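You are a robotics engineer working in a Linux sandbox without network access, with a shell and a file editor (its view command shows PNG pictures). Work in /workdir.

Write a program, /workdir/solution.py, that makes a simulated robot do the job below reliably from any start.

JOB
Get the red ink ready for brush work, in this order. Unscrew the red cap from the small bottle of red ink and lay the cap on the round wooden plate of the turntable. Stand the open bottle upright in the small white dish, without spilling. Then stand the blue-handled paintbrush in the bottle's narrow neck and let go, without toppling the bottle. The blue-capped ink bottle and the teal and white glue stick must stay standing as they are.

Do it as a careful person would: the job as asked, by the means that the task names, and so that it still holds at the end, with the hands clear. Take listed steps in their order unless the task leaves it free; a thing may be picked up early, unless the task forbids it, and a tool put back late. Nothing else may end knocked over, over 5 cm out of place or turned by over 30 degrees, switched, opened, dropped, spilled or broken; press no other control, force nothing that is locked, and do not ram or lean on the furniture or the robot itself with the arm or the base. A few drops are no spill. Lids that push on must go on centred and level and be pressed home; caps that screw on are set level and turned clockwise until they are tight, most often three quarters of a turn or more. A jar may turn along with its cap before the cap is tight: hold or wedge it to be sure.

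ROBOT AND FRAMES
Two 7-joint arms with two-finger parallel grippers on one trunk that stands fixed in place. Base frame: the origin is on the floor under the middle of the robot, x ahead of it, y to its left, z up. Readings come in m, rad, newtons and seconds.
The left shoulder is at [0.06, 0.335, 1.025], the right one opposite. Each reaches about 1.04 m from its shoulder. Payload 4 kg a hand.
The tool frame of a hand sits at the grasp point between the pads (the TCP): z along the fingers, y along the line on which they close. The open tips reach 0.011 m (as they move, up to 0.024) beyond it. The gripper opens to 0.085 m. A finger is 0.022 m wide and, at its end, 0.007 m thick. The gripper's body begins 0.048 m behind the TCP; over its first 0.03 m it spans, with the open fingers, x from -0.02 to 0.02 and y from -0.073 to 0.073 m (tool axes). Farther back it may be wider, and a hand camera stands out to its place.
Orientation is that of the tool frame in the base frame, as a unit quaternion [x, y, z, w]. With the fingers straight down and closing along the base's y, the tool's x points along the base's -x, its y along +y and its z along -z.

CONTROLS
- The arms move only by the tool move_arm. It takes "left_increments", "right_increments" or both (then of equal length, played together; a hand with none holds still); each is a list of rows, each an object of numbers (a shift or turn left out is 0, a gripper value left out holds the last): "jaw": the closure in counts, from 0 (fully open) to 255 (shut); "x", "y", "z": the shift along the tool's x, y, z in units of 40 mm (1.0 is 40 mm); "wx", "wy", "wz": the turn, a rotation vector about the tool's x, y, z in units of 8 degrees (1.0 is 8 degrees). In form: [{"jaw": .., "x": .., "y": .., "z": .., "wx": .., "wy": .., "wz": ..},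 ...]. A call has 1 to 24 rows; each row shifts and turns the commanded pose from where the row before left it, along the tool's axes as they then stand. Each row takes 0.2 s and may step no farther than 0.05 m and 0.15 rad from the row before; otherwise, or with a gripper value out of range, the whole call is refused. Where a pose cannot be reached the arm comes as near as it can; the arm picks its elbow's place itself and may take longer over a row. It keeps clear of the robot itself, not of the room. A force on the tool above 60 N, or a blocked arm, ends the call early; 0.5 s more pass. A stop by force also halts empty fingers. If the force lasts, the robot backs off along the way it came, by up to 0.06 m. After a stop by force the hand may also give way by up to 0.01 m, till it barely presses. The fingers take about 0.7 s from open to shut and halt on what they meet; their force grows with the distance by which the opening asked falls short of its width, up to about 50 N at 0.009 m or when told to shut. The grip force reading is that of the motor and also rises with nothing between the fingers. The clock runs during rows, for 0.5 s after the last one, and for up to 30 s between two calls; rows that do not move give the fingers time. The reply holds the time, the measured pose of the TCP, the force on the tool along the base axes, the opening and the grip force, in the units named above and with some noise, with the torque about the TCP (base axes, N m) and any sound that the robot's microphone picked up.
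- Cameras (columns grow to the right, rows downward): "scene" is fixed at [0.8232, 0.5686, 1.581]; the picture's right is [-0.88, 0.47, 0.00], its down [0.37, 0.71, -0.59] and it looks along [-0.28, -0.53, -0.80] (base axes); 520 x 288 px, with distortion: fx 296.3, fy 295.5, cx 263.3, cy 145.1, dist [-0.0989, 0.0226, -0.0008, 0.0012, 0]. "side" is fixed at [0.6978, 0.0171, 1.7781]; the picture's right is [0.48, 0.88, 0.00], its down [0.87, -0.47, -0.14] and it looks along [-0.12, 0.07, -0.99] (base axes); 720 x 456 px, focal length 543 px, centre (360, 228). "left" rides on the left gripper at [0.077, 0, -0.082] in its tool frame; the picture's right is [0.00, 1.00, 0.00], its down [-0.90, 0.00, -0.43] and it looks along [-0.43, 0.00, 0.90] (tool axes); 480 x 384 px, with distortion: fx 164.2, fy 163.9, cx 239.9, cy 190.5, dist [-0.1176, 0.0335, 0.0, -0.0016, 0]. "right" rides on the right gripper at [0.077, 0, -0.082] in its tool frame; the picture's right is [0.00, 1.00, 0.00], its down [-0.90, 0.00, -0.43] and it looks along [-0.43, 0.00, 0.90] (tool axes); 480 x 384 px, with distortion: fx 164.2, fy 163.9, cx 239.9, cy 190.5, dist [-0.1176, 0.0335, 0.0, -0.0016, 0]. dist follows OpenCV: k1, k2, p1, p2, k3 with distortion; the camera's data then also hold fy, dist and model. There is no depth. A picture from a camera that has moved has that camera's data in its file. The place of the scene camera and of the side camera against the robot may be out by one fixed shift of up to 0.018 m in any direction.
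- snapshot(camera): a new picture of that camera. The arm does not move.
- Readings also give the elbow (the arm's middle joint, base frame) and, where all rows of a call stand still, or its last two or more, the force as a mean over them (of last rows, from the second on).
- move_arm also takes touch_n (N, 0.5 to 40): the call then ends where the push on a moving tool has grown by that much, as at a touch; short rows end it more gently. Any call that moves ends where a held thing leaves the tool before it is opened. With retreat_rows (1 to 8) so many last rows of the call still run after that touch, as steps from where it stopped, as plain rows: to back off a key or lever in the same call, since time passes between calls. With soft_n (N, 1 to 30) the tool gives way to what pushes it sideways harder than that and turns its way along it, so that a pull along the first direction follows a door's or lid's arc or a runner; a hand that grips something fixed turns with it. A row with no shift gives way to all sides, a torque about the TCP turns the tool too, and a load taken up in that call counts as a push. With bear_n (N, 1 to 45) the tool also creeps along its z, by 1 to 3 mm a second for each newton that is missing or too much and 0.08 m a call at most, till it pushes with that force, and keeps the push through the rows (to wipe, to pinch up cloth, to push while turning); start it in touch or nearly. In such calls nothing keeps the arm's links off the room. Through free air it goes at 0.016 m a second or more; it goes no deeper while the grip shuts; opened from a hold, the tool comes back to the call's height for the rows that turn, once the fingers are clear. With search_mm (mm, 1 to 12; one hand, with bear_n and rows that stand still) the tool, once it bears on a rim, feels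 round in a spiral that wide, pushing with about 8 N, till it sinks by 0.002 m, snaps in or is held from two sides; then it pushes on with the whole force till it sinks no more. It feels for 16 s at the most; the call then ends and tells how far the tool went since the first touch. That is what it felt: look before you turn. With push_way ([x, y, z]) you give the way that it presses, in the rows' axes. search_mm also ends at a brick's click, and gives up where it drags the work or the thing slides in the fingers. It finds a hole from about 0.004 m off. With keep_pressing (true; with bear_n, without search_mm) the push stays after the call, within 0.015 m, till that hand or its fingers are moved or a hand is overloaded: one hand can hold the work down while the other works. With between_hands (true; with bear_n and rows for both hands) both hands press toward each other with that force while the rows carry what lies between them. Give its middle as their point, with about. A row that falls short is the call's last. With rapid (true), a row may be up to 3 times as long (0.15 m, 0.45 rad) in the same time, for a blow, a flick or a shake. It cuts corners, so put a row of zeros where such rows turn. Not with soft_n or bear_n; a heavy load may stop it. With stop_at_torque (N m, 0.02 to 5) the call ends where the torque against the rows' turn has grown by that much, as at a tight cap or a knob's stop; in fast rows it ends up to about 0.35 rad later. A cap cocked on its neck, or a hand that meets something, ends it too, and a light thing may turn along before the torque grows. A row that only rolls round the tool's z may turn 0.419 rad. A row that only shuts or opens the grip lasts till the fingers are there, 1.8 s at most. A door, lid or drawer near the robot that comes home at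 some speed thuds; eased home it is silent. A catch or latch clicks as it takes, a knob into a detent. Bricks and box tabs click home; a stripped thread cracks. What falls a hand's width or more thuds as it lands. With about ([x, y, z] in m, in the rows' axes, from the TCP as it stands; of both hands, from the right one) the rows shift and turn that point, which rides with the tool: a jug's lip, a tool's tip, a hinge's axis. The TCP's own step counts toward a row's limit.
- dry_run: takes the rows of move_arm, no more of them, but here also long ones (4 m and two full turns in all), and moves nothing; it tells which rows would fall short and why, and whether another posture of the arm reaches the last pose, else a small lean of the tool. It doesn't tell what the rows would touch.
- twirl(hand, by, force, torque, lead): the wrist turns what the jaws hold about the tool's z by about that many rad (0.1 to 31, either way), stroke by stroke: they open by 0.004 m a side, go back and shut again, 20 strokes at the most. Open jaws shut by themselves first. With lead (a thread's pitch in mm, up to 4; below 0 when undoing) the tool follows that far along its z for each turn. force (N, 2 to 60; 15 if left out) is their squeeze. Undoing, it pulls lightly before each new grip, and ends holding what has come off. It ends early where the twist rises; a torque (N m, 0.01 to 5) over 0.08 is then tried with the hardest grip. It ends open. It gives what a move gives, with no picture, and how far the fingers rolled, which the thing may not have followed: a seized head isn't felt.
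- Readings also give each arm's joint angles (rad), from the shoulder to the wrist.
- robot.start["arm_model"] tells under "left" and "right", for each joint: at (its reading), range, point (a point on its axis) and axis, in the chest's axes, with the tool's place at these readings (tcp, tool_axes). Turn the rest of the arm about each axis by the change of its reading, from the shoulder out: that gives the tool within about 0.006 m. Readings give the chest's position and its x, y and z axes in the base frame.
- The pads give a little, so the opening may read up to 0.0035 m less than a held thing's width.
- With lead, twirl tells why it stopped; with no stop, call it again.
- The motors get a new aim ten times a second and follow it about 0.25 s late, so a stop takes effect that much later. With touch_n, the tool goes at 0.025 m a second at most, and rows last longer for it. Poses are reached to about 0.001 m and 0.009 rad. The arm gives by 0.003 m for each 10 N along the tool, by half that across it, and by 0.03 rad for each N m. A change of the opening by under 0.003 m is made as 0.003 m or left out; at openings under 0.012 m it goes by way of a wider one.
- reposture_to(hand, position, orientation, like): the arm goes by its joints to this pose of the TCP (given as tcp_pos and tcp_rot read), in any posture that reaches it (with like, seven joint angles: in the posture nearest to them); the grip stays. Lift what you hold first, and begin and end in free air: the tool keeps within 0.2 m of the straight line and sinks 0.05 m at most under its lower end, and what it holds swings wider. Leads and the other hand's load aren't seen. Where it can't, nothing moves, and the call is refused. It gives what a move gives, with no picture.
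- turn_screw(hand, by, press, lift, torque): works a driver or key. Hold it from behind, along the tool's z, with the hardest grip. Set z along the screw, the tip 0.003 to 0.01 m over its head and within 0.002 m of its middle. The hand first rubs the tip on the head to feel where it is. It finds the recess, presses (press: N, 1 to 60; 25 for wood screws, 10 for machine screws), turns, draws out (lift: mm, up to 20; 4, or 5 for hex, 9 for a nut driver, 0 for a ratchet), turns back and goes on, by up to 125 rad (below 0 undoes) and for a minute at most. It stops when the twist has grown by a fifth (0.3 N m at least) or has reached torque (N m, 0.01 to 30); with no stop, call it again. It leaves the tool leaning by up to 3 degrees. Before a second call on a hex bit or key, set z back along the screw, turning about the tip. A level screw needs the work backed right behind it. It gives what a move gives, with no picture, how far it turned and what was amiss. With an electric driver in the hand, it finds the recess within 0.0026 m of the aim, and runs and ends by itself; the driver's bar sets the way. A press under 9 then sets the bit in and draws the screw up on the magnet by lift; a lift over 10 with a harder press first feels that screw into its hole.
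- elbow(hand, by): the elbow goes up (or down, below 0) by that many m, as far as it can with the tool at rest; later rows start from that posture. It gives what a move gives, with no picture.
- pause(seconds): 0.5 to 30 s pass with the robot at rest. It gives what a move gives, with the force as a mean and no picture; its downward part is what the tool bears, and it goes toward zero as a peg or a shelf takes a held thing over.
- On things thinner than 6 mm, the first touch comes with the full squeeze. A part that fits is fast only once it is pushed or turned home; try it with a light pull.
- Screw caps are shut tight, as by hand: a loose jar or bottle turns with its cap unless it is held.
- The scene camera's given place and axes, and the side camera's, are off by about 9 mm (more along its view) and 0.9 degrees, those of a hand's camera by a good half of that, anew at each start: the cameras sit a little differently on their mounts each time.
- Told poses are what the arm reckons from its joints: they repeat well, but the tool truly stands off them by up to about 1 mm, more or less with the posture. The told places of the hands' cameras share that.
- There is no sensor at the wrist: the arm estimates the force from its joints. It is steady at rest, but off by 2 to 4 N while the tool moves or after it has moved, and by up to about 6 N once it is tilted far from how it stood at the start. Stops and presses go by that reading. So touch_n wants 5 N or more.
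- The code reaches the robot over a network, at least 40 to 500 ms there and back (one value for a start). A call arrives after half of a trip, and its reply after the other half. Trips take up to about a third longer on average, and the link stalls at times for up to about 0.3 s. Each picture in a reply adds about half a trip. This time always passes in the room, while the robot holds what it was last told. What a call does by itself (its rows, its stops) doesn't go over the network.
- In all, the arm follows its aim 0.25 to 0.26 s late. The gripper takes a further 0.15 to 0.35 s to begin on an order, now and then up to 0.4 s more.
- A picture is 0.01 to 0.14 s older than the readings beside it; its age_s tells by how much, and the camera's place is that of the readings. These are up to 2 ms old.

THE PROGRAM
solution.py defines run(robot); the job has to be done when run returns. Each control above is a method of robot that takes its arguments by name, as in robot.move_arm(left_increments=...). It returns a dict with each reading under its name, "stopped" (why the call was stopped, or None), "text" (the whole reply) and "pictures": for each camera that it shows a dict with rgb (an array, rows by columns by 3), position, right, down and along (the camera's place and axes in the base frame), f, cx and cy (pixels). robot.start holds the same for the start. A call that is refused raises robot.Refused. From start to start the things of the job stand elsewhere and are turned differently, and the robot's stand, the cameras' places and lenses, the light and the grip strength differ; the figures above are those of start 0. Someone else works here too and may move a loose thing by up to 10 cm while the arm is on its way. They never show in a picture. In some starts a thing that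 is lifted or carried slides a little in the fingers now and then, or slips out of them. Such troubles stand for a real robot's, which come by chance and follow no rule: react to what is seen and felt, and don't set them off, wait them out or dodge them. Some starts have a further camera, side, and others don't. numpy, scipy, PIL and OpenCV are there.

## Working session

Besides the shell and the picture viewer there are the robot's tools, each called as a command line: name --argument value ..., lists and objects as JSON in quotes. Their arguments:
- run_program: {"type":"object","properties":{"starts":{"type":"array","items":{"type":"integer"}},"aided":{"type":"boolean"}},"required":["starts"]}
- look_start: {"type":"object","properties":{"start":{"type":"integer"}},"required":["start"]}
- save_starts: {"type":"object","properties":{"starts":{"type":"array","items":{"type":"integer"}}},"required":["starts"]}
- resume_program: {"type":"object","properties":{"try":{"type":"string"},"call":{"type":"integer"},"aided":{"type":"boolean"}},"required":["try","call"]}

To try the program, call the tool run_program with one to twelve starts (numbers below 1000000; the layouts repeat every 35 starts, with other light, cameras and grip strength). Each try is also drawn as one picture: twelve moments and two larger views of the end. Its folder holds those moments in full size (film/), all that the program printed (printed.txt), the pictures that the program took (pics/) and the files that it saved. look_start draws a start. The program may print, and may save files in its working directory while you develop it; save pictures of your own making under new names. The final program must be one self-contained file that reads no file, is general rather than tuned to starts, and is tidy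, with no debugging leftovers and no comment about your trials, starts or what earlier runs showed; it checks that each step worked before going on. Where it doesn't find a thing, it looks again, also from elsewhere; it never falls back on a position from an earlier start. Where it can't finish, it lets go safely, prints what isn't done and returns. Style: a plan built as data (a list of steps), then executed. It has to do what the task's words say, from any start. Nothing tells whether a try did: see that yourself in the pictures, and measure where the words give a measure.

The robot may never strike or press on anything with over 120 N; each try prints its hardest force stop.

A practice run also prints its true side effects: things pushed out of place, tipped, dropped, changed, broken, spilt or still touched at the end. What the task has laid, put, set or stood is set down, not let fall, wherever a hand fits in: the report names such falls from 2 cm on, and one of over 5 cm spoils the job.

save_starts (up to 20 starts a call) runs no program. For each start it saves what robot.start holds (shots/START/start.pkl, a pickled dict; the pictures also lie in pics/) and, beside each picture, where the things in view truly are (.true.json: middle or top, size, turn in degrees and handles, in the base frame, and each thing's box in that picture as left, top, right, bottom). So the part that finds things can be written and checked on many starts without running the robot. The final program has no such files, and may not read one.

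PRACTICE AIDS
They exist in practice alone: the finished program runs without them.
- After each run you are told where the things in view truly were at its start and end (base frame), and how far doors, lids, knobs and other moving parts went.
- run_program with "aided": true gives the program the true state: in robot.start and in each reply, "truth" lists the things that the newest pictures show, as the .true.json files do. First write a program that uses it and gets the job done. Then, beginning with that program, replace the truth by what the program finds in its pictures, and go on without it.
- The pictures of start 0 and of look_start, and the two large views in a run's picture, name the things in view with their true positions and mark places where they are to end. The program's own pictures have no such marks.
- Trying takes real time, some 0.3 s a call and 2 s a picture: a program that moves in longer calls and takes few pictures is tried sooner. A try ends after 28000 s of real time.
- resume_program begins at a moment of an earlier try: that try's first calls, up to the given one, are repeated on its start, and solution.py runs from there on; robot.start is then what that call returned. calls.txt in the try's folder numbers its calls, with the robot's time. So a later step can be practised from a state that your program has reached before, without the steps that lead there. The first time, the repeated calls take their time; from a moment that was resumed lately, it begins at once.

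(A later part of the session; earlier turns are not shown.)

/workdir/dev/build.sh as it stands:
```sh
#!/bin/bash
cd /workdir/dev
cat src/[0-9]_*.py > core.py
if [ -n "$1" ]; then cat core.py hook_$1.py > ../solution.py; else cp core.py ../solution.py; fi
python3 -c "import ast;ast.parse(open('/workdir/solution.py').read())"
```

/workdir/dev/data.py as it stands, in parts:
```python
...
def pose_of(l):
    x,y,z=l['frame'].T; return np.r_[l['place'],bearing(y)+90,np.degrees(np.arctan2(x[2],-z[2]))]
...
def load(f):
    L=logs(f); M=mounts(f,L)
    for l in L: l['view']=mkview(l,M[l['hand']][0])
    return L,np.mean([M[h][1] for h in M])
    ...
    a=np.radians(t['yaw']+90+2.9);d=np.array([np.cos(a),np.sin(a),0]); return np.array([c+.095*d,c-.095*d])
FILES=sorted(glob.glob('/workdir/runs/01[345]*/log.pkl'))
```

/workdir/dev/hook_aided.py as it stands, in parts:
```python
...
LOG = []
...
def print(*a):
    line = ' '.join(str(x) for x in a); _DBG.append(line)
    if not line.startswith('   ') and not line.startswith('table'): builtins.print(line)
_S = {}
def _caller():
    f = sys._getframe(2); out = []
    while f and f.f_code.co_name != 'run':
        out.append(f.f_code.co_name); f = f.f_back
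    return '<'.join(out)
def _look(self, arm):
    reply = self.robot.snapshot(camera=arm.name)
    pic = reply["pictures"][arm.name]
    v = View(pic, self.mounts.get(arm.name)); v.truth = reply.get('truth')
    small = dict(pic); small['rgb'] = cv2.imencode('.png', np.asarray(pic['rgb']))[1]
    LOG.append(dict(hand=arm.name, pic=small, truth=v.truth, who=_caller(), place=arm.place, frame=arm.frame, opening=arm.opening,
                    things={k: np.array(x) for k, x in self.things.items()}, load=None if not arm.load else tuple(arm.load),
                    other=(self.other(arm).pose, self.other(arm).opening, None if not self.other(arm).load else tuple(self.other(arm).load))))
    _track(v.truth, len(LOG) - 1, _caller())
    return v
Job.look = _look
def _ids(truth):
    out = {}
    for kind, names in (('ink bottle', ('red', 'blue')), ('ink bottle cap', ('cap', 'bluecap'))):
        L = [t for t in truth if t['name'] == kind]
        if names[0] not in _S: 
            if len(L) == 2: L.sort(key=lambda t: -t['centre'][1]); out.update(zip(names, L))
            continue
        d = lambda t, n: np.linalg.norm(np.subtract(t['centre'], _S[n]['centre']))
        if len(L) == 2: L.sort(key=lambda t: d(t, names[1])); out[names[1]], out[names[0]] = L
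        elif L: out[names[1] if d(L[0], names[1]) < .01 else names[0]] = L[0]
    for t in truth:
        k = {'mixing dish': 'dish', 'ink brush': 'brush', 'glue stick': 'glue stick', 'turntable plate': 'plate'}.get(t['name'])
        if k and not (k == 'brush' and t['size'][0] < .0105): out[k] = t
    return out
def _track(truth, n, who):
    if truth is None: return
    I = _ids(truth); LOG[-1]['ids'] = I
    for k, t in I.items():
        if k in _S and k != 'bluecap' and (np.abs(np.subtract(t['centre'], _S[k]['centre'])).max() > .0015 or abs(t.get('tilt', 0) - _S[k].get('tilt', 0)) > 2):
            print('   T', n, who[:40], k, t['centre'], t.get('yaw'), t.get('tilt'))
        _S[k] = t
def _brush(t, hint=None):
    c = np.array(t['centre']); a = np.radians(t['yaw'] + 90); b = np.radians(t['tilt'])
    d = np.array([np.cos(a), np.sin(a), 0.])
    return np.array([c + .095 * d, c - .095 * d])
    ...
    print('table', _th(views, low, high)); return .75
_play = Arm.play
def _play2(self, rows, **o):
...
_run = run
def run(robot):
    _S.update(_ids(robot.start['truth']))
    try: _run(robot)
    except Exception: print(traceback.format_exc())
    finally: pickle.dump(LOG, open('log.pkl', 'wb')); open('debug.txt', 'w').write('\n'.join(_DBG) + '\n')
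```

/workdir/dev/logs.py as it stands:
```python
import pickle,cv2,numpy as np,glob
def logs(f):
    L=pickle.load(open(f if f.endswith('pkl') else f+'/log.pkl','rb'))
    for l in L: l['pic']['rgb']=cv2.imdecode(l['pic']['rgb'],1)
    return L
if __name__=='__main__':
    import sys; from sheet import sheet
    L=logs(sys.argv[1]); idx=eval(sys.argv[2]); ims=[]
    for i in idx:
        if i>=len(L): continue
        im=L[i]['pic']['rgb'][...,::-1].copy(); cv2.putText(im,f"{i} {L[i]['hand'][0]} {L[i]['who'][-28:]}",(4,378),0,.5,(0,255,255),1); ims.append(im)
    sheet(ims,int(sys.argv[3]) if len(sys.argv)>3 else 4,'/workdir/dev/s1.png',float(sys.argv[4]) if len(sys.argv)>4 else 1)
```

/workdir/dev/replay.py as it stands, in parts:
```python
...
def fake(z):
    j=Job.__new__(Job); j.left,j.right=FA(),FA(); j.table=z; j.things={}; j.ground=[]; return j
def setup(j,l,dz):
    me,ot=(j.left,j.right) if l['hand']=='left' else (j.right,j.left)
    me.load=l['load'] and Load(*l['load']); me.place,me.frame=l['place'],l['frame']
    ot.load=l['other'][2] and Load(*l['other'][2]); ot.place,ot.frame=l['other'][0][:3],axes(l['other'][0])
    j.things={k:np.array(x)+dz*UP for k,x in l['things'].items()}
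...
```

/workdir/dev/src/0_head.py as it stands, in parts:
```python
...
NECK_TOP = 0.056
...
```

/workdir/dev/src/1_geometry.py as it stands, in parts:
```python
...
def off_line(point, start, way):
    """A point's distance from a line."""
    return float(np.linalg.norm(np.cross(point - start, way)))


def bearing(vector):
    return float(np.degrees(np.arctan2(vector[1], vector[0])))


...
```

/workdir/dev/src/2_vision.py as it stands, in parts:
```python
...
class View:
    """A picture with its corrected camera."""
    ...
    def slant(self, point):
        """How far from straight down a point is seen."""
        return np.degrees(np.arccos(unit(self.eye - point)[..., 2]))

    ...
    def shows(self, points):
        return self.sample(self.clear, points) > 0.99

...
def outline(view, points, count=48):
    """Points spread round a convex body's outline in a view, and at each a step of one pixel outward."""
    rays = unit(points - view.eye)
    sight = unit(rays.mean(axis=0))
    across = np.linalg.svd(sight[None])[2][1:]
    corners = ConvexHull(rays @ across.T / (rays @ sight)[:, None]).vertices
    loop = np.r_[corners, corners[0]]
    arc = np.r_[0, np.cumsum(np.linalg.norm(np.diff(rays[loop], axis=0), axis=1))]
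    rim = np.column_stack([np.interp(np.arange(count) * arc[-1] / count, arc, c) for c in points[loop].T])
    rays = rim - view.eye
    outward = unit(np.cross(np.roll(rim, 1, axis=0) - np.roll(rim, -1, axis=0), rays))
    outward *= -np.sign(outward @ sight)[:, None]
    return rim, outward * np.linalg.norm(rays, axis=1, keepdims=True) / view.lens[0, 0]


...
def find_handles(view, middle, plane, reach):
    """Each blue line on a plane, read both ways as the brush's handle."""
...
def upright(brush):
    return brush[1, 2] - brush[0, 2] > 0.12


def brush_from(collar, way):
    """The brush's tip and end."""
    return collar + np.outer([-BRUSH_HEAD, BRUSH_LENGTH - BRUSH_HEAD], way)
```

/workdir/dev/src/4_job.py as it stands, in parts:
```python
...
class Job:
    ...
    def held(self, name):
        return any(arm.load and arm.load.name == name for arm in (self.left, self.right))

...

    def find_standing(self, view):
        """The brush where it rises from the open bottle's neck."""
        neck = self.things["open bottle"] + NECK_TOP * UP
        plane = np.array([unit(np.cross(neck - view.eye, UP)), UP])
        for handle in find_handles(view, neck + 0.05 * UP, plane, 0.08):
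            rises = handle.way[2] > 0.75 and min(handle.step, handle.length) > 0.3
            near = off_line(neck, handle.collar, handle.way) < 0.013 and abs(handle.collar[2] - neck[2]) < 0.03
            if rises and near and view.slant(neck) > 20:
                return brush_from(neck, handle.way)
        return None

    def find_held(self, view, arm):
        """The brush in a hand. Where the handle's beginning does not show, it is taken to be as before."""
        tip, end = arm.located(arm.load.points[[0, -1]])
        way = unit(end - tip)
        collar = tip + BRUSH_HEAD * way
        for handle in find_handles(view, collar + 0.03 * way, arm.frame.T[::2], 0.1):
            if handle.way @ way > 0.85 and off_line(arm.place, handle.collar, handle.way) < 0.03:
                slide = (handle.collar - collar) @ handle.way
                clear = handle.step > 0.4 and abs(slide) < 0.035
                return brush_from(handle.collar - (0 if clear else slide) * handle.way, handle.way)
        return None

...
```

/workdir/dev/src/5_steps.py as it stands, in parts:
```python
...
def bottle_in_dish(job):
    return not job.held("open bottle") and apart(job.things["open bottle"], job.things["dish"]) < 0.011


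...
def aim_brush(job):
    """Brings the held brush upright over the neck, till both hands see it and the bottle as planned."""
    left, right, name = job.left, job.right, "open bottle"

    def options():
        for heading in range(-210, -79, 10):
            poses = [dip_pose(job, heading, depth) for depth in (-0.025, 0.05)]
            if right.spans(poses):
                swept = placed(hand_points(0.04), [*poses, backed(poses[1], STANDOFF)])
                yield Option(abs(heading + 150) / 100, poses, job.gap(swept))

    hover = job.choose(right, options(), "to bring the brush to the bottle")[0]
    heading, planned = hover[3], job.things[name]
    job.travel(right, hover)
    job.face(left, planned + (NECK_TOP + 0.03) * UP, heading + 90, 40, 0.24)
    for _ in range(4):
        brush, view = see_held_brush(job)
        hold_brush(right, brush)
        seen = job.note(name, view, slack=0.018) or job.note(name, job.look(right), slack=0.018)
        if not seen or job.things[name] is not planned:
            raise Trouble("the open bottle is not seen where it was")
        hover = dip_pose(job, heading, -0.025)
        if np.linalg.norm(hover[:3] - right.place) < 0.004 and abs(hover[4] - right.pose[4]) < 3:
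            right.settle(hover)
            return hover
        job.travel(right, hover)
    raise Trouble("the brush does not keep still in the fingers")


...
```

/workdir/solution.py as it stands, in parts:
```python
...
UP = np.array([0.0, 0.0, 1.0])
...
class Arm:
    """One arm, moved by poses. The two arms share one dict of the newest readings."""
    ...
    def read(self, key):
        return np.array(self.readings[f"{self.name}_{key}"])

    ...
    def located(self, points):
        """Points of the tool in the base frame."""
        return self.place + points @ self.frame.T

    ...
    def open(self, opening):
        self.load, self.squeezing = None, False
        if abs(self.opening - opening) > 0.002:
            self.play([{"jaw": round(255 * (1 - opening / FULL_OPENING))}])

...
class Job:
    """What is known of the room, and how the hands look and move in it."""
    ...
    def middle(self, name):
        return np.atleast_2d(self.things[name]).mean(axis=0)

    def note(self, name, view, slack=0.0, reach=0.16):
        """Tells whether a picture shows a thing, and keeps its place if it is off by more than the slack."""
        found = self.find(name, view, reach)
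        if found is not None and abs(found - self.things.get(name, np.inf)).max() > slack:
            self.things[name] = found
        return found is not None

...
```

```bash
cd /workdir/dev && python3 - <<'EOF'
s=open('hook_aided.py').read()
a=s.index('def _look(self, arm):'); b=s.index('def _ids(truth):')
s=s[:a]+'''_look0 = Job.look
class _Spy:
    def __init__(s, r): s._r = r
    def __getattr__(s, k): return getattr(s._r, k)
    def snapshot(s, **k):
        r = s._r.snapshot(**k); _S['_truth'] = r.get('truth'); return r
def _look(self, arm):
    v = _look0(self, arm); pic = v.picture; v.truth = _S['_truth']; v.n = len(LOG)
    small = dict(pic); small['rgb'] = cv2.imencode('.png', np.asarray(pic['rgb']))[1]
    LOG.append(dict(hand=arm.name, pic=small, truth=v.truth, who=_caller(), place=arm.place, frame=arm.frame, opening=arm.opening, table=self.table,
                    things={k: np.array(x) for k, x in self.things.items()}, load=None if not arm.load else tuple(arm.load),
                    other=(self.other(arm).pose, self.other(arm).opening, None if not self.other(arm).load else tuple(self.other(arm).load))))
    _track(v.truth, len(LOG) - 1, _caller())
    return v
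Job.look = _look
'''+s[b:]
a=s.index('def _brush(t, hint=None):'); b=s.index('_play = Arm.play')
s=s[:a]+'''def _true(name):
    t = _S.get({'closed bottle': 'red', 'open bottle': 'red', 'blue bottle': 'blue'}.get(name, name))
    if t is None: return None
    return np.array(t['centre']) - UP * {'closed bottle': .028, 'open bottle': .028, 'blue bottle': .028, 'cap': .0065, 'dish': .015, 'plate': .038, 'glue stick': .048, 'brush': 0}[name]
_note = Job.note
def _note2(self, name, view, *a, **k):
    before = self.things.get(name); r = _note(self, name, view, *a, **k); c = _caller()
    if self.things.get(name) is not before or not c.startswith('refresh'):
        T = _true(name); e = None if T is None or name not in self.things else ((self.middle(name) - T) * 1000).round(1)
        print('   note', view.n, c[:50], name, 'seen' if r else 'UNSEEN', 'upd' if self.things.get(name) is not before else '', 'err', e, 'BAD' if r and e is not None and abs(e).max() > 9 else '')
    return r
Job.note = _note2
_locate = locate
def locate(job, views):
    _locate(job, views)
    print('   located table %.4f' % job.table, {k: None if _true(k) is None else ((job.middle(k) - _true(k))[:2] * 1000).round(1).tolist() for k in job.things})
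_fh = Job.find_held
def _fh2(self, view, arm):
    b = _fh(self, view, arm); ref = arm.located(arm.load.points[[0, -1]]); T = _true('brush')
    print('   held', view.n, None if b is None else (((b - ref)[0] * 1000).round(1), None if T is None else ((b.mean(0) - T) * 1000).round(1)))
    return b
Job.find_held = _fh2
'''+s[b:]
s=s.replace("    _S.update(_ids(robot.start['truth']))\n    try: _run(robot)","    if 'truth' in robot.start: _S.update(_ids(robot.start['truth']))\n    try: _run(_Spy(robot))")
open('hook_log.py','w').write(s)
def sub(f,a,b):
    s=open(f).read(); assert s.count(a)==1,(f,a,s.count(a)); open(f,'w').write(s.replace(a,b))
sub('src/5_steps.py','''        if not seen or job.things[name] is not planned:
''','''        job.note("dish", view, slack=0.018)
        if not seen or job.things[name] is not planned or not bottle_in_dish(job):
''')
EOF
./build.sh log && tail -60 ../solution.py | head -30
```

```text
def _ids(truth):
    out = {}
    for kind, names in (('ink bottle', ('red', 'blue')), ('ink bottle cap', ('cap', 'bluecap'))):
        L = [t for t in truth if t['name'] == kind]
        if names[0] not in _S: 
            if len(L) == 2: L.sort(key=lambda t: -t['centre'][1]); out.update(zip(names, L))
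            continue
        d = lambda t, n: np.linalg.norm(np.subtract(t['centre'], _S[n]['centre']))
        if len(L) == 2: L.sort(key=lambda t: d(t, names[1])); out[names[1]], out[names[0]] = L
        elif L: out[names[1] if d(L[0], names[1]) < .01 else names[0]] = L[0]
    for t in truth:
        k = {'mixing dish': 'dish', 'ink brush': 'brush', 'glue stick': 'glue stick', 'turntable plate': 'plate'}.get(t['name'])
        if k and not (k == 'brush' and t['size'][0] < .0105): out[k] = t
    return out
def _track(truth, n, who):
    if truth is None: return
    I = _ids(truth); LOG[-1]['ids'] = I
    for k, t in I.items():
        if k in _S and k != 'bluecap' and (np.abs(np.subtract(t['centre'], _S[k]['centre'])).max() > .0015 or abs(t.get('tilt', 0) - _S[k].get('tilt', 0)) > 2):
            print('   T', n, who[:40], k, t['centre'], t.get('yaw'), t.get('tilt'))
        _S[k] = t
def _true(name):
    t = _S.get({'closed bottle': 'red', 'open bottle': 'red', 'blue bottle': 'blue'}.get(name, name))
    if t is None: return None
    return np.array(t['centre']) - UP * {'closed bottle': .028, 'open bottle': .028, 'blue bottle': .028, 'cap': .0065, 'dish': .015, 'plate': .038, 'glue stick': .048, 'brush': 0}[name]
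_note = Job.note
def _note2(self, name, view, *a, **k):
    before = self.things.get(name); r = _note(self, name, view, *a, **k); c = _caller()
    if self.things.get(name) is not before or not c.startswith('refresh'):
        T = _true(name); e = None if T is None or name not in self.things else ((self.middle(name) - T) * 1000).round(1)
```

run_program --starts '[15,16,17]' --aided true

```text
start 15: the program ran to its end; ended at 332 s after 216 calls; force stops 0; side effects: none; picture: runs/017_start15/film.png
truly, at the start (base frame, m): ink bottle middle [0.72, -0.05, 0.778], turned -90.0 degrees; turntable top [0.65, 0.33, 0.795], turned -90.0 degrees; mixing dish middle [0.578, 0.16, 0.765], turned -163.0 degrees; ink brush middle [0.67, -0.26, 0.755], turned -90.0 degrees; ink bottle middle [0.76, -0.16, 0.778], turned -90.0 degrees; glue stick middle [0.726, 0.168, 0.798], turned -96.0 degrees; ink bottle cap middle [0.76, -0.16, 0.803], turned -90.0 degrees; ink bottle cap middle [0.72, -0.05, 0.803], turned -90.0 degrees; turntable plate middle [0.65, 0.33, 0.788], turned to -0.0 degrees (shut 0.0, open 360.0); model turntable middle [0.65, 0.33, 0.765], turned -90.0 degrees
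truly, at the end (base frame, m): ink bottle middle [0.579, 0.158, 0.785], turned -88.0 degrees; turntable top [0.65, 0.33, 0.795], turned -90.0 degrees; mixing dish middle [0.578, 0.16, 0.765], turned -163.0 degrees; ink brush middle [0.595, 0.167, 0.849], turned -180.0 degrees; ink bottle middle [0.76, -0.16, 0.778], turned -90.0 degrees; glue stick middle [0.726, 0.168, 0.798], turned -96.0 degrees; ink bottle cap middle [0.651, 0.333, 0.801], turned -32.0 degrees; turntable plate middle [0.65, 0.33, 0.788], turned to -0.2 degrees (shut 0.0, open 360.0)
truly, parts that move: turntable plate turns from 0 (shut) to 360 (open) degrees: -0 at the start, -0.2 to -0 on the way, -0.2 at the end
The job is done.

start 16: the program ran to its end; ended at 367 s after 225 calls; force stops 0; side effects: none; picture: runs/017_start16/film.png
truly, at the start (base frame, m): ink bottle middle [0.72, 0.0, 0.778], turned -90.0 degrees; turntable top [0.65, 0.38, 0.795], turned -90.0 degrees; mixing dish middle [0.58, 0.231, 0.765], turned 92.0 degrees; ink brush middle [0.67, -0.21, 0.755], turned -90.0 degrees; ink bottle middle [0.76, -0.11, 0.778], turned -90.0 degrees; glue stick middle [0.774, 0.411, 0.798], turned -48.0 degrees; ink bottle cap middle [0.76, -0.11, 0.803], turned -90.0 degrees; ink bottle cap middle [0.72, 0.0, 0.803], turned -90.0 degrees; turntable plate middle [0.65, 0.38, 0.788], turned to -0.0 degrees (shut 0.0, open 360.0)
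truly, at the end (base frame, m): ink bottle middle [0.581, 0.23, 0.785], turned -64.0 degrees; turntable top [0.65, 0.38, 0.795], turned -90.0 degrees; mixing dish middle [0.58, 0.231, 0.765], turned 92.0 degrees; ink brush middle [0.598, 0.237, 0.849], turned -178.0 degrees; ink bottle middle [0.76, -0.11, 0.778], turned -90.0 degrees; glue stick middle [0.774, 0.411, 0.798], turned -48.0 degrees; ink bottle cap middle [0.65, 0.381, 0.801], turned -27.0 degrees; turntable plate middle [0.65, 0.38, 0.788], turned to -0.0 degrees (shut 0.0, open 360.0)
truly, parts that move: turntable plate turns from 0 (shut) to 360 (open) degrees: -0 at the start, -0 to -0 on the way, -0 at the end
The job is done.

start 17: the program ran to its end; ended at 351 s after 238 calls; force stops 0; side effects: none; picture: runs/017_start17/film.png
truly, at the start (base frame, m): ink bottle middle [0.72, -0.1, 0.778], turned -90.0 degrees; turntable top [0.65, 0.28, 0.795], turned -90.0 degrees; mixing dish middle [0.593, 0.095, 0.765], turned -113.0 degrees; ink brush middle [0.67, -0.31, 0.755], turned -90.0 degrees; ink bottle middle [0.76, -0.21, 0.778], turned -90.0 degrees; glue stick middle [0.761, 0.349, 0.798], turned -147.0 degrees; turntable plate middle [0.65, 0.28, 0.788], turned to -0.0 degrees (shut 0.0, open 360.0); ink bottle cap middle [0.76, -0.21, 0.803], turned -90.0 degrees; model turntable middle [0.65, 0.28, 0.765], turned -90.0 degrees; ink bottle cap middle [0.72, -0.1, 0.803], turned -90.0 degrees
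truly, at the end (base frame, m): ink bottle middle [0.594, 0.096, 0.785], turned -87.0 degrees; turntable top [0.65, 0.28, 0.795], turned -90.0 degrees; mixing dish middle [0.593, 0.095, 0.765], turned -113.0 degrees; ink brush middle [0.61, 0.106, 0.849], turned -174.0 degrees; ink bottle middle [0.76, -0.21, 0.778], turned -90.0 degrees; glue stick middle [0.761, 0.349, 0.798], turned -147.0 degrees; ink bottle cap middle [0.65, 0.28, 0.801], turned -47.0 degrees; turntable plate middle [0.65, 0.28, 0.788], turned to 0.0 degrees (shut 0.0, open 360.0); ink bottle cap middle [0.76, -0.21, 0.803], turned -90.0 degrees
truly, parts that move: turntable plate turns from 0 (shut) to 360 (open) degrees: -0 at the start, -0 to -0 on the way, 0 at the end
The job is done.
```

View /workdir/runs/017_start16/film.png

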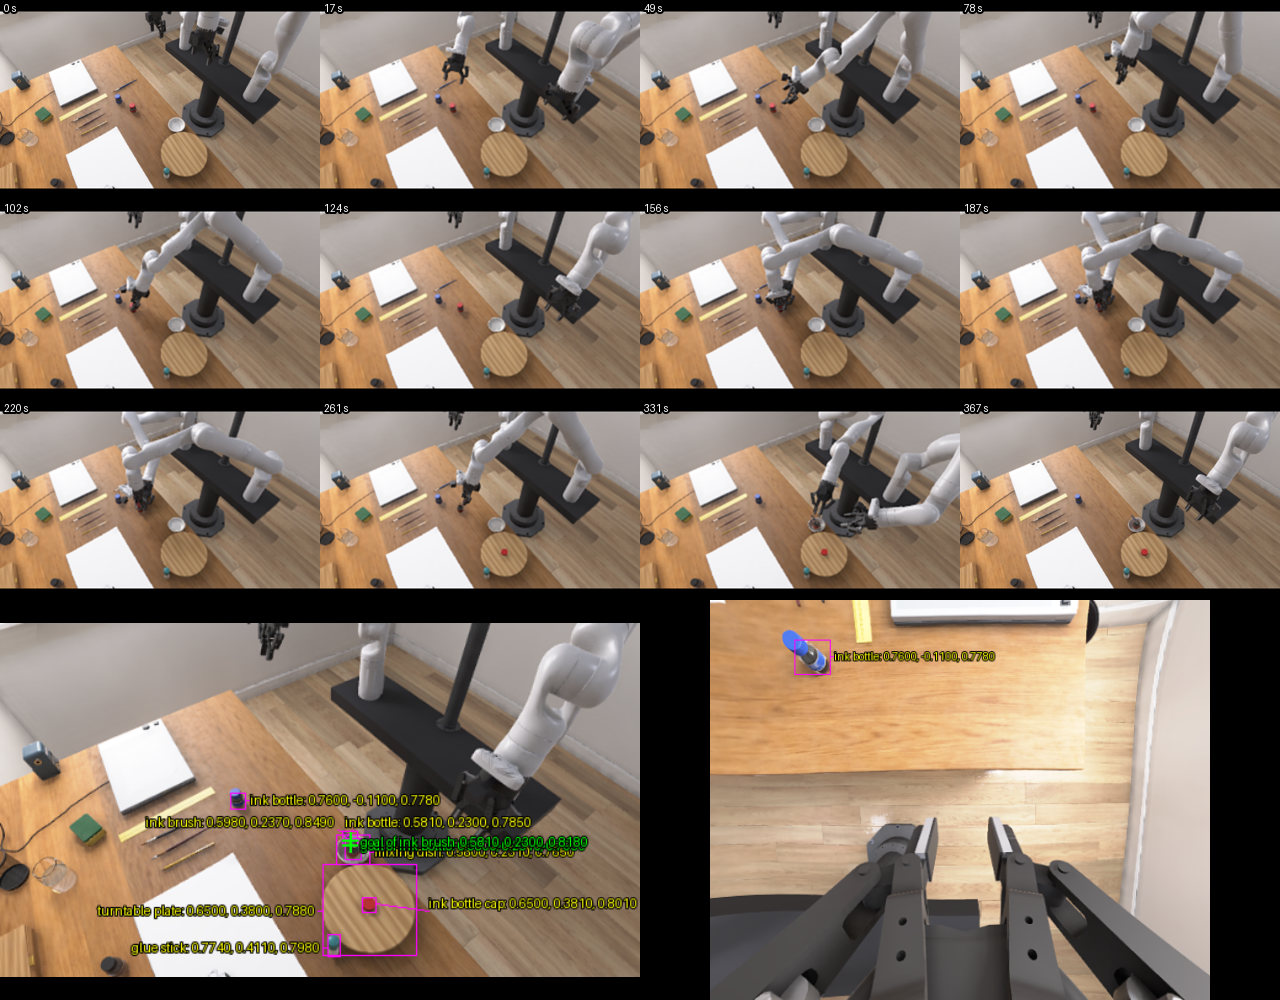

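```bash
cd /workdir && cut -c1-190 runs/017_start16/debug.txt; grep -h -E "BAD|UNSEEN|located|held" runs/017_start1[57]/debug.txt | cut -c1-200
```

```text
   located table 0.7490 {'closed bottle': [-1.9, 0.2], 'blue bottle': [-1.6, 0.4], 'dish': [-0.5, 0.8], 'glue stick': [-1.6, -2.4], 'brush': [-3.5, -0.5]}
   note 10 seek<survey<attempt plate UNSEEN  err None 
   note 11 seek<survey<attempt plate seen upd err [-3.8 -0.5 -1. ] 
   note 12 stays<as_planned<close_in<take<pick_up<bring_bottl closed bottle seen upd err [-1.9  0.2 -1. ] 
   note 13 stays<as_planned<close_in<take<pick_up<bring_bottl closed bottle seen upd err [-1.5 -0.2 -1. ] 
   shut left 0.0314 [  0.7112   0.0027   0.8183 -27.3042  25.0081] [ 2.8 -0.6 -1.7] 103.6
   T 14 set_down<bring_bottle<attempt red [0.683, 0.023, 0.793] -90.0 0
   T 14 set_down<bring_bottle<attempt cap [0.683, 0.023, 0.818] -90.0 0
   stop left move<feel_toward<set_down<bring_bottle<attempt [0.6746 0.0275 0.8184] [ 1.5  0.9 -0.5] stopped in row 8 (left hand): TOUCH
   T 15 stays<set_down<bring_bottle<attempt red [0.683, 0.023, 0.778] -90.0 0
   T 15 stays<set_down<bring_bottle<attempt cap [0.683, 0.023, 0.803] -90.0 0
   note 15 stays<set_down<bring_bottle<attempt closed bottle seen upd err [-1.1  0.1 -1. ] 
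   note 16 stays<as_planned<close_in<take<unscrew_cap<attempt closed bottle seen upd err [-1.9  0.5 -1. ] 
   note 17 stays<as_planned<close_in<take<unscrew_cap<attempt closed bottle seen upd err [-1.5 -0.3 -1. ] 
   shut right 0.04 [ 0.6743  0.0155  0.7749 40.4491 66.0169] [-1.7  0.1  1.6] 142.1
   shut left 0.0311 [ 0.682   0.0216  0.8194 10.4408  0.0208] [2.6 1.  3.2] 154.1
   shut left 0.0314 [ 0.6824  0.0224  0.8205 10.3267  0.0206] [ 1.4 -0.1 -1.3] 166.4
   shut left 0.0311 [ 0.6825  0.0222  0.8206 10.5551 -0.3528] [-0.6 -0.2 -0.7] 178.5
   shut left 0.0311 [ 0.6826  0.0224  0.8217 10.441  -0.1349] [ 0.7 -0.3  0.9] 188.9
   shut left 0.0314 [ 0.6822  0.0223  0.8221 10.6685 -0.3315] [ 0.6 -1.1 -1.1] 201.4
   shut left 0.0311 [ 0.6821  0.0224  0.8235 10.4409 -0.2386] [ 2.3 -0.3  0.8] 211.6
   shut left 0.0311 [ 0.6815  0.022   0.8222 10.5546 -0.2176] [ 1.7  0.7 -0.7] 222.6
   T 18 set_down<lay_cap<attempt cap [0.647, 0.383, 0.821] -27.0 0
   note 18 set_down<lay_cap<attempt plate seen upd err [-1.4 -0.1 -1. ] 
   stop left move<feel_toward<set_down<lay_cap<attempt [0.649  0.3789 0.8183] [ 1.  -1.2 -0.5] stopped in row 10 (left hand): TOUCH
   T 19 stays<set_down<lay_cap<attempt cap [0.65, 0.381, 0.801] -27.0 0
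   note 19 stays<set_down<lay_cap<attempt cap seen upd err [-0.6 -1.5 -0.5] 
   note 20 stays<as_planned<close_in<take<pick_up<stand_bottl open bottle seen upd err [-1.5  0.  -1. ] 
   note 21 stays<as_planned<close_in<take<pick_up<stand_bottl open bottle seen upd err [-1.9  0.  -1. ] 
   shut left 0.0407 [  0.677    0.0242   0.786  -27.0563  19.8538] [3.1 0.  0.2] 270.8
   T 22 set_down<stand_bottle<attempt red [0.581, 0.231, 0.819] -63.0 0
   note 22 set_down<stand_bottle<attempt dish seen upd err [-0.9 -0.8 -1. ] 
   stop left move<feel_toward<set_down<stand_bottle<attempt [0.5734 0.2306 0.7935] [ 1.  -0.1 -0.4] stopped in row 13 (left hand): TOUCH
   T 23 stays<set_down<stand_bottle<attempt red [0.581, 0.23, 0.785] -64.0 0
   note 23 stays<set_down<stand_bottle<attempt open bottle seen upd err [-1.9 -0.2 -1. ] 
   note 24 stays<as_planned<close_in<take_brush<stand_brush<a brush seen upd err [ 0.6  0.8 -0.5] 
   note 25 stays<as_planned<close_in<take_brush<stand_brush<a brush seen upd err [-0.   0.9 -0.5] 
   stop right move<feel_toward<take_brush<stand_brush<attempt [ 0.6393 -0.21    0.7748] [-2.7  0.5  1.5] stopped in row 7 (right hand): TOUCH
   shut right 0.0085 [ 0.6391 -0.21    0.7761  3.5908 35.3083] [-1.5  0.7  0.8] 304.6
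   T 26 see_held_brush<aim_brush<stand_brush<att brush [0.589, 0.233, 0.932] -172.0 5
   held 26 (array([-2.8, -1.6,  2.5]), array([-3. ,  0.9,  1.5]))
   note 26 aim_brush<stand_brush<attempt open bottle seen  err [-1.9 -0.2 -1. ] 
   note 26 aim_brush<stand_brush<attempt dish seen  err [-0.9 -0.8 -1. ] 
   stop right move<feel_toward<stand_brush<attempt [0.5661 0.2206 0.8866] [-0.9  0.3  1.5] stopped in row 5 (right hand): TOUCH
   T 27 stand_brush<attempt brush [0.585, 0.23, 0.856] -172.0 4
   held 27 (array([-0.4, -0.2,  0.1]), array([-3. ,  1.1,  1.3]))
   T 28 stand_brush<attempt brush [0.598, 0.237, 0.849] -178.0 22
   note 28 stand_brush<attempt brush seen upd err [-5.6  0.2  5.4] 
   note 29 withdraw<attempt brush UNSEEN  err [-5.6  0.2  5.4] 
   note 30 seek<withdraw<attempt brush UNSEEN  err [-5.6  0.2  5.4] 
   note 31 seek<withdraw<attempt brush UNSEEN  err [-5.6  0.2  5.4] 
   note 32 refresh<seek<withdraw<attempt brush seen upd err [  1.4 -16.4   2.1] BAD
   note 32 seek<withdraw<attempt brush seen  err [  1.4 -16.4   2.1] BAD
   note 29 withdraw<attempt dish seen  err [-0.9 -0.8 -1. ] 
   note 33 withdraw<attempt cap seen  err [-0.6 -1.5 -0.5] 
   note 33 withdraw<attempt plate seen  err [-1.4 -0.1 -1. ] 
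The job is done.
   located table 0.7491 {'closed bottle': [-0.4, -1.1], 'blue bottle': [-0.9, -0.7], 'dish': [0.1, 0.2], 'glue stick': [-0.3, -0.2], 'plate': [-0.8, -0.2], 'brush': [-2.8, -0.7]}
   T 24 see_held_brush<aim_brush<stand_brush<att brush [0.585, 0.164, 0.932] -173.0 5
   held 24 (array([-2.1, -0.9,  1.5]), array([ 0.7, -0.7,  1. ]))
   held 25 (array([-0.5, -0.3,  1. ]), array([ 0.7, -0.7,  1.2]))
   note 27 withdraw<attempt brush UNSEEN  err [-2.2 -0.2  4.9] 
   note 28 seek<withdraw<attempt brush UNSEEN  err [-2.2 -0.2  4.9] 
   note 29 seek<withdraw<attempt brush UNSEEN  err [-2.2 -0.2  4.9] 
   note 30 refresh<seek<withdraw<attempt brush seen upd err [  0.2 -14.    4.5] BAD
   note 30 seek<withdraw<attempt brush seen  err [  0.2 -14.    4.5] BAD
   located table 0.7503 {'closed bottle': [-0.4, 0.2], 'blue bottle': [-0.8, -0.1], 'dish': [0.7, 0.7], 'glue stick': [-0.7, -1.0], 'plate': [-0.8, -1.4], 'brush': [-2.2, 0.4]}
   T 24 see_held_brush<aim_brush<stand_brush<att brush [0.601, 0.102, 0.934] -173.0 6
   held 24 (array([-1.1, -0.3,  0.2]), array([ 0.8, -0. , -0.9]))
   held 25 (array([ 0.7,  0.4, -1.2]), array([0.3, 0.7, 0.3]))
   note 27 withdraw<attempt brush UNSEEN  err [-1.7 -1.3  6. ] 
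   note 28 seek<withdraw<attempt brush UNSEEN  err [-1.7 -1.3  6. ] 
   note 29 seek<withdraw<attempt brush UNSEEN  err [-1.7 -1.3  6. ] 
   note 30 seek<withdraw<attempt brush UNSEEN  err [-1.7 -1.3  6. ] 
   note 31 seek<withdraw<attempt brush UNSEEN  err [-1.7 -1.3  6. ] 
   note 32 seek<withdraw<attempt brush UNSEEN  err [-1.7 -1.3  6. ] 
```

```bash
cd /workdir && python3 dev/logs.py runs/017_start16 "range(26,34)" 4 0.8 && python3 - <<'EOF'
import sys; sys.path.insert(0,'dev')
from data import *
for s in (15,16,17):
    L=logs(f'runs/017_start{s}')
    for i,l in enumerate(L):
        if 'withdraw' in l['who'] or 'stand_brush' in l['who'] and l['hand']=='left':
            v=View(l['pic']); n=l['things']['open bottle']+NECK_TOP*UP
            print(s,i,l['who'][:30],pose_of(l).round(2),v.slant(n).round(0),np.linalg.norm(v.eye-n).round(2))
EOF
```

```text
15 24 see_held_brush<aim_brush<stand [  0.51   0.28   0.91 -59.94  49.97] 36.0 0.26
15 25 stand_brush<attempt [  0.51   0.28   0.91 -59.89  49.93] 36.0 0.26
15 26 stand_brush<attempt [  0.51   0.28   0.91 -59.78  50.04] 36.0 0.26
15 27 watch<withdraw<attempt [  0.46   0.2    0.99 -18.91  30.01] 18.0 0.3
15 28 watch<search_views<seek<withdr [  0.51   0.19   1.02 -17.7   20.  ] 7.0 0.31
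15 29 search_views<seek<withdraw<att [  0.57   0.05   0.99 -29.65  19.89] 26.0 0.31
15 30 search_views<seek<withdraw<att [ 0.6   0.36  0.99 19.88 15.18] 40.0 0.36
15 31 watch<withdraw<attempt [ 0.53  0.33  0.95 -0.39 30.16] 36.0 0.3
16 26 see_held_brush<aim_brush<stand [  0.51   0.35   0.91 -59.78  50.26] 36.0 0.26
16 27 stand_brush<attempt [  0.51   0.35   0.91 -59.71  50.08] 36.0 0.26
16 28 stand_brush<attempt [  0.51   0.35   0.91 -59.71  50.08] 36.0 0.26
16 29 watch<withdraw<attempt [  0.46   0.25   0.99 -11.64  29.94] 18.0 0.3
16 30 watch<search_views<seek<withdr [  0.5    0.25   1.02 -10.26  20.01] 7.0 0.31
16 31 search_views<seek<withdraw<att [  0.57   0.05   0.99 -30.01  19.69] 36.0 0.35
16 32 search_views<seek<withdraw<att [ 0.6   0.36  0.99 19.75 14.94] 31.0 0.32
16 33 watch<withdraw<attempt [ 0.53  0.37  0.95  4.5  30.05] 31.0 0.28
17 24 see_held_brush<aim_brush<stand [  0.52   0.22   0.92 -60.15  50.18] 36.0 0.26
17 25 stand_brush<attempt [  0.52   0.22   0.92 -59.96  50.11] 36.0 0.26
17 26 stand_brush<attempt [  0.52   0.22   0.92 -59.96  50.11] 36.0 0.26
17 27 watch<withdraw<attempt [  0.48   0.15   0.99 -24.05  30.  ] 18.0 0.3
17 28 watch<search_views<seek<withdr [  0.52   0.14   1.02 -22.86  20.11] 7.0 0.31
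17 29 search_views<seek<withdraw<att [ 0.6   0.36  0.99 20.02 15.44] 46.0 0.4
17 30 search_views<seek<withdraw<att [ 0.73  0.2   0.99  0.14 34.55] 33.0 0.34
17 31 search_views<seek<withdraw<att [ 0.7   0.27  0.92 25.14 35.26] 45.0 0.31
17 32 watch<search_views<seek<withdr [ 0.54  0.05  1.02 38.47 20.41] 6.0 0.31
17 33 search_views<seek<withdraw<att [ 0.57 -0.05  0.99 29.7  20.3 ] 24.0 0.31
17 34 watch<withdraw<attempt [ 0.53  0.29  0.95 -5.78 29.93] 39.0 0.31
```

View /workdir/dev/s1.png

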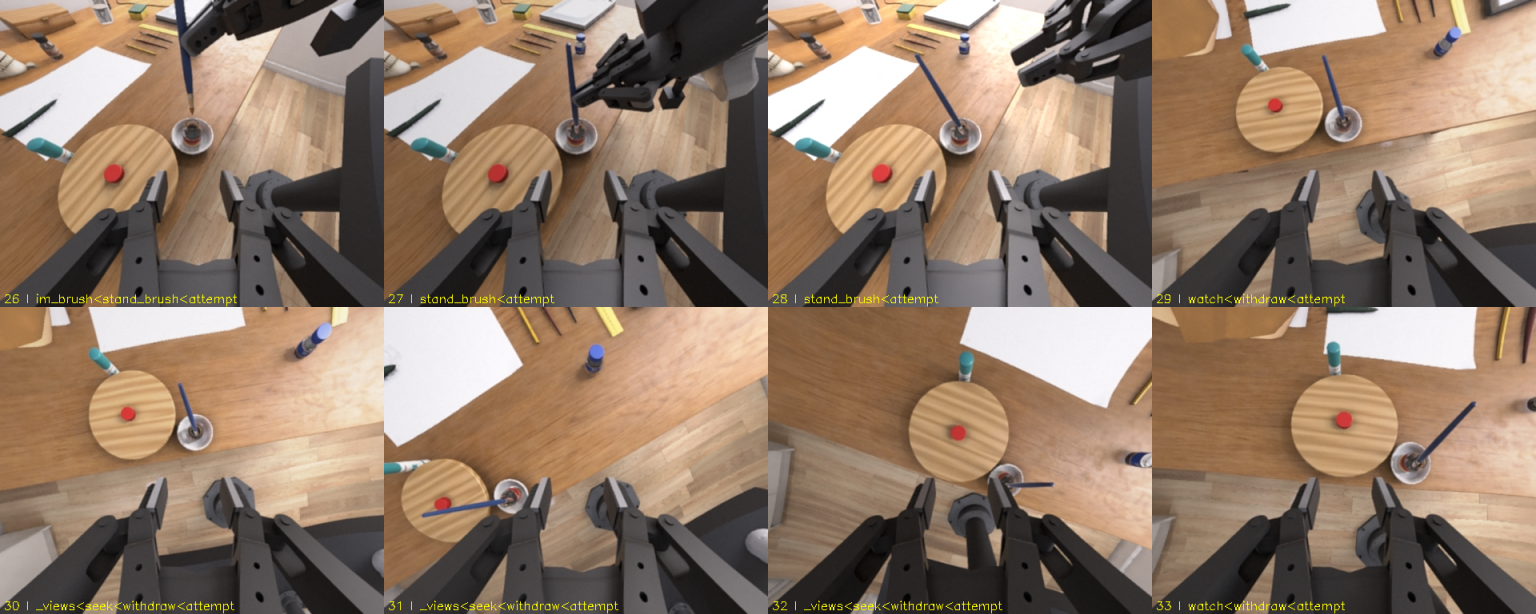

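```bash
cd /workdir/dev && python3 - <<'EOF'
s=open('src/4_job.py').read()
a=s.index('    def find_standing'); b=s.index('    def find_held')
s=s[:a]+'''    def find_standing(self, view):
        """The brush, taken as upright, if its handle is seen to begin in the open bottle's neck."""
        neck = self.things["open bottle"] + NECK_TOP * UP
        for handle in find_handles(view, neck, square_to(neck - view.eye), 0.12):
            near = off_line(neck, handle.collar, handle.way) < 0.012 and np.linalg.norm(handle.collar - neck) < 0.025
            if near and min(handle.step, handle.length) > 0.3:
                return brush_from(neck, UP)
        return None

'''+s[b:]
open('src/4_job.py','w').write(s)
def sub(f,a,b):
    s=open(f).read(); assert s.count(a)==1,(f,a,s.count(a)); open(f,'w').write(s.replace(a,b))
sub('src/2_vision.py','across = np.linalg.svd(sight[None])[2][1:]','across = square_to(sight)')
sub('src/1_geometry.py','def bearing(','''def square_to(vector):
    """Two unit vectors, square to this one and to each other."""
    return np.linalg.svd(vector[None])[2][1:]


def bearing(''')
sub('data.py',"runs/01[345]*/log.pkl","runs/01[3457]*/log.pkl")
EOF
./build.sh log; cd ..; cat > dev/e12.py <<'EOF'
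from replay import *
n=m=fp=tot=0
for f in FILES:
    L,z=load(f); j=fake(z)
    for i,l in enumerate(L):
        if 'open bottle' not in l['things']: continue
        setup(j,l,0); v=l['view']
        if j.held('brush') or j.held('open bottle'): continue
        neck=j.things['open bottle']+NECK_TOP*UP
        b=j.find_standing(v)
        if upright(j.things['brush']):
            n+=1
            if b is None:
                m+=1; print('miss',f[14:25],i,l['who'][:20],v.slant(neck).round(),v.shows(neck[None,None]),[(round(off_line(neck,h.collar,h.way),3),np.linalg.norm(h.collar-neck).round(3),h.step.round(2),h.length.round(2)) for h in find_handles(v,neck,square_to(neck-v.eye),.12)])
        else:
            tot+=1
            if b is not None: fp+=1; print('false',f[14:25],i)
print(n,m,tot,fp)
EOF
python3 dev/e12.py
```

```text
miss 014_start13 28 watch<withdraw 55.0 [[ True]] []
miss 017_start15 29 search_views<seek<wi 25.0 [[False]] [(0.003, np.float64(0.132), np.float64(0.94), np.float64(0.99)), (0.003, np.float64(0.013), np.float64(0.1), np.float64(0.93))]
miss 017_start16 31 search_views<seek<wi 36.0 [[False]] [(0.003, np.float64(0.135), np.float64(0.89), np.float64(0.99)), (0.003, np.float64(0.059), np.float64(0.0), np.float64(0.68))]
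miss 017_start17 29 search_views<seek<wi 45.0 [[False]] [(0.003, np.float64(0.02), np.float64(0.1), np.float64(0.55)), (0.003, np.float64(0.102), np.float64(0.51), np.float64(0.61))]
miss 017_start17 30 search_views<seek<wi 32.0 [[False]] []
miss 017_start17 31 search_views<seek<wi 44.0 [[False]] []
59 6 140 0
```

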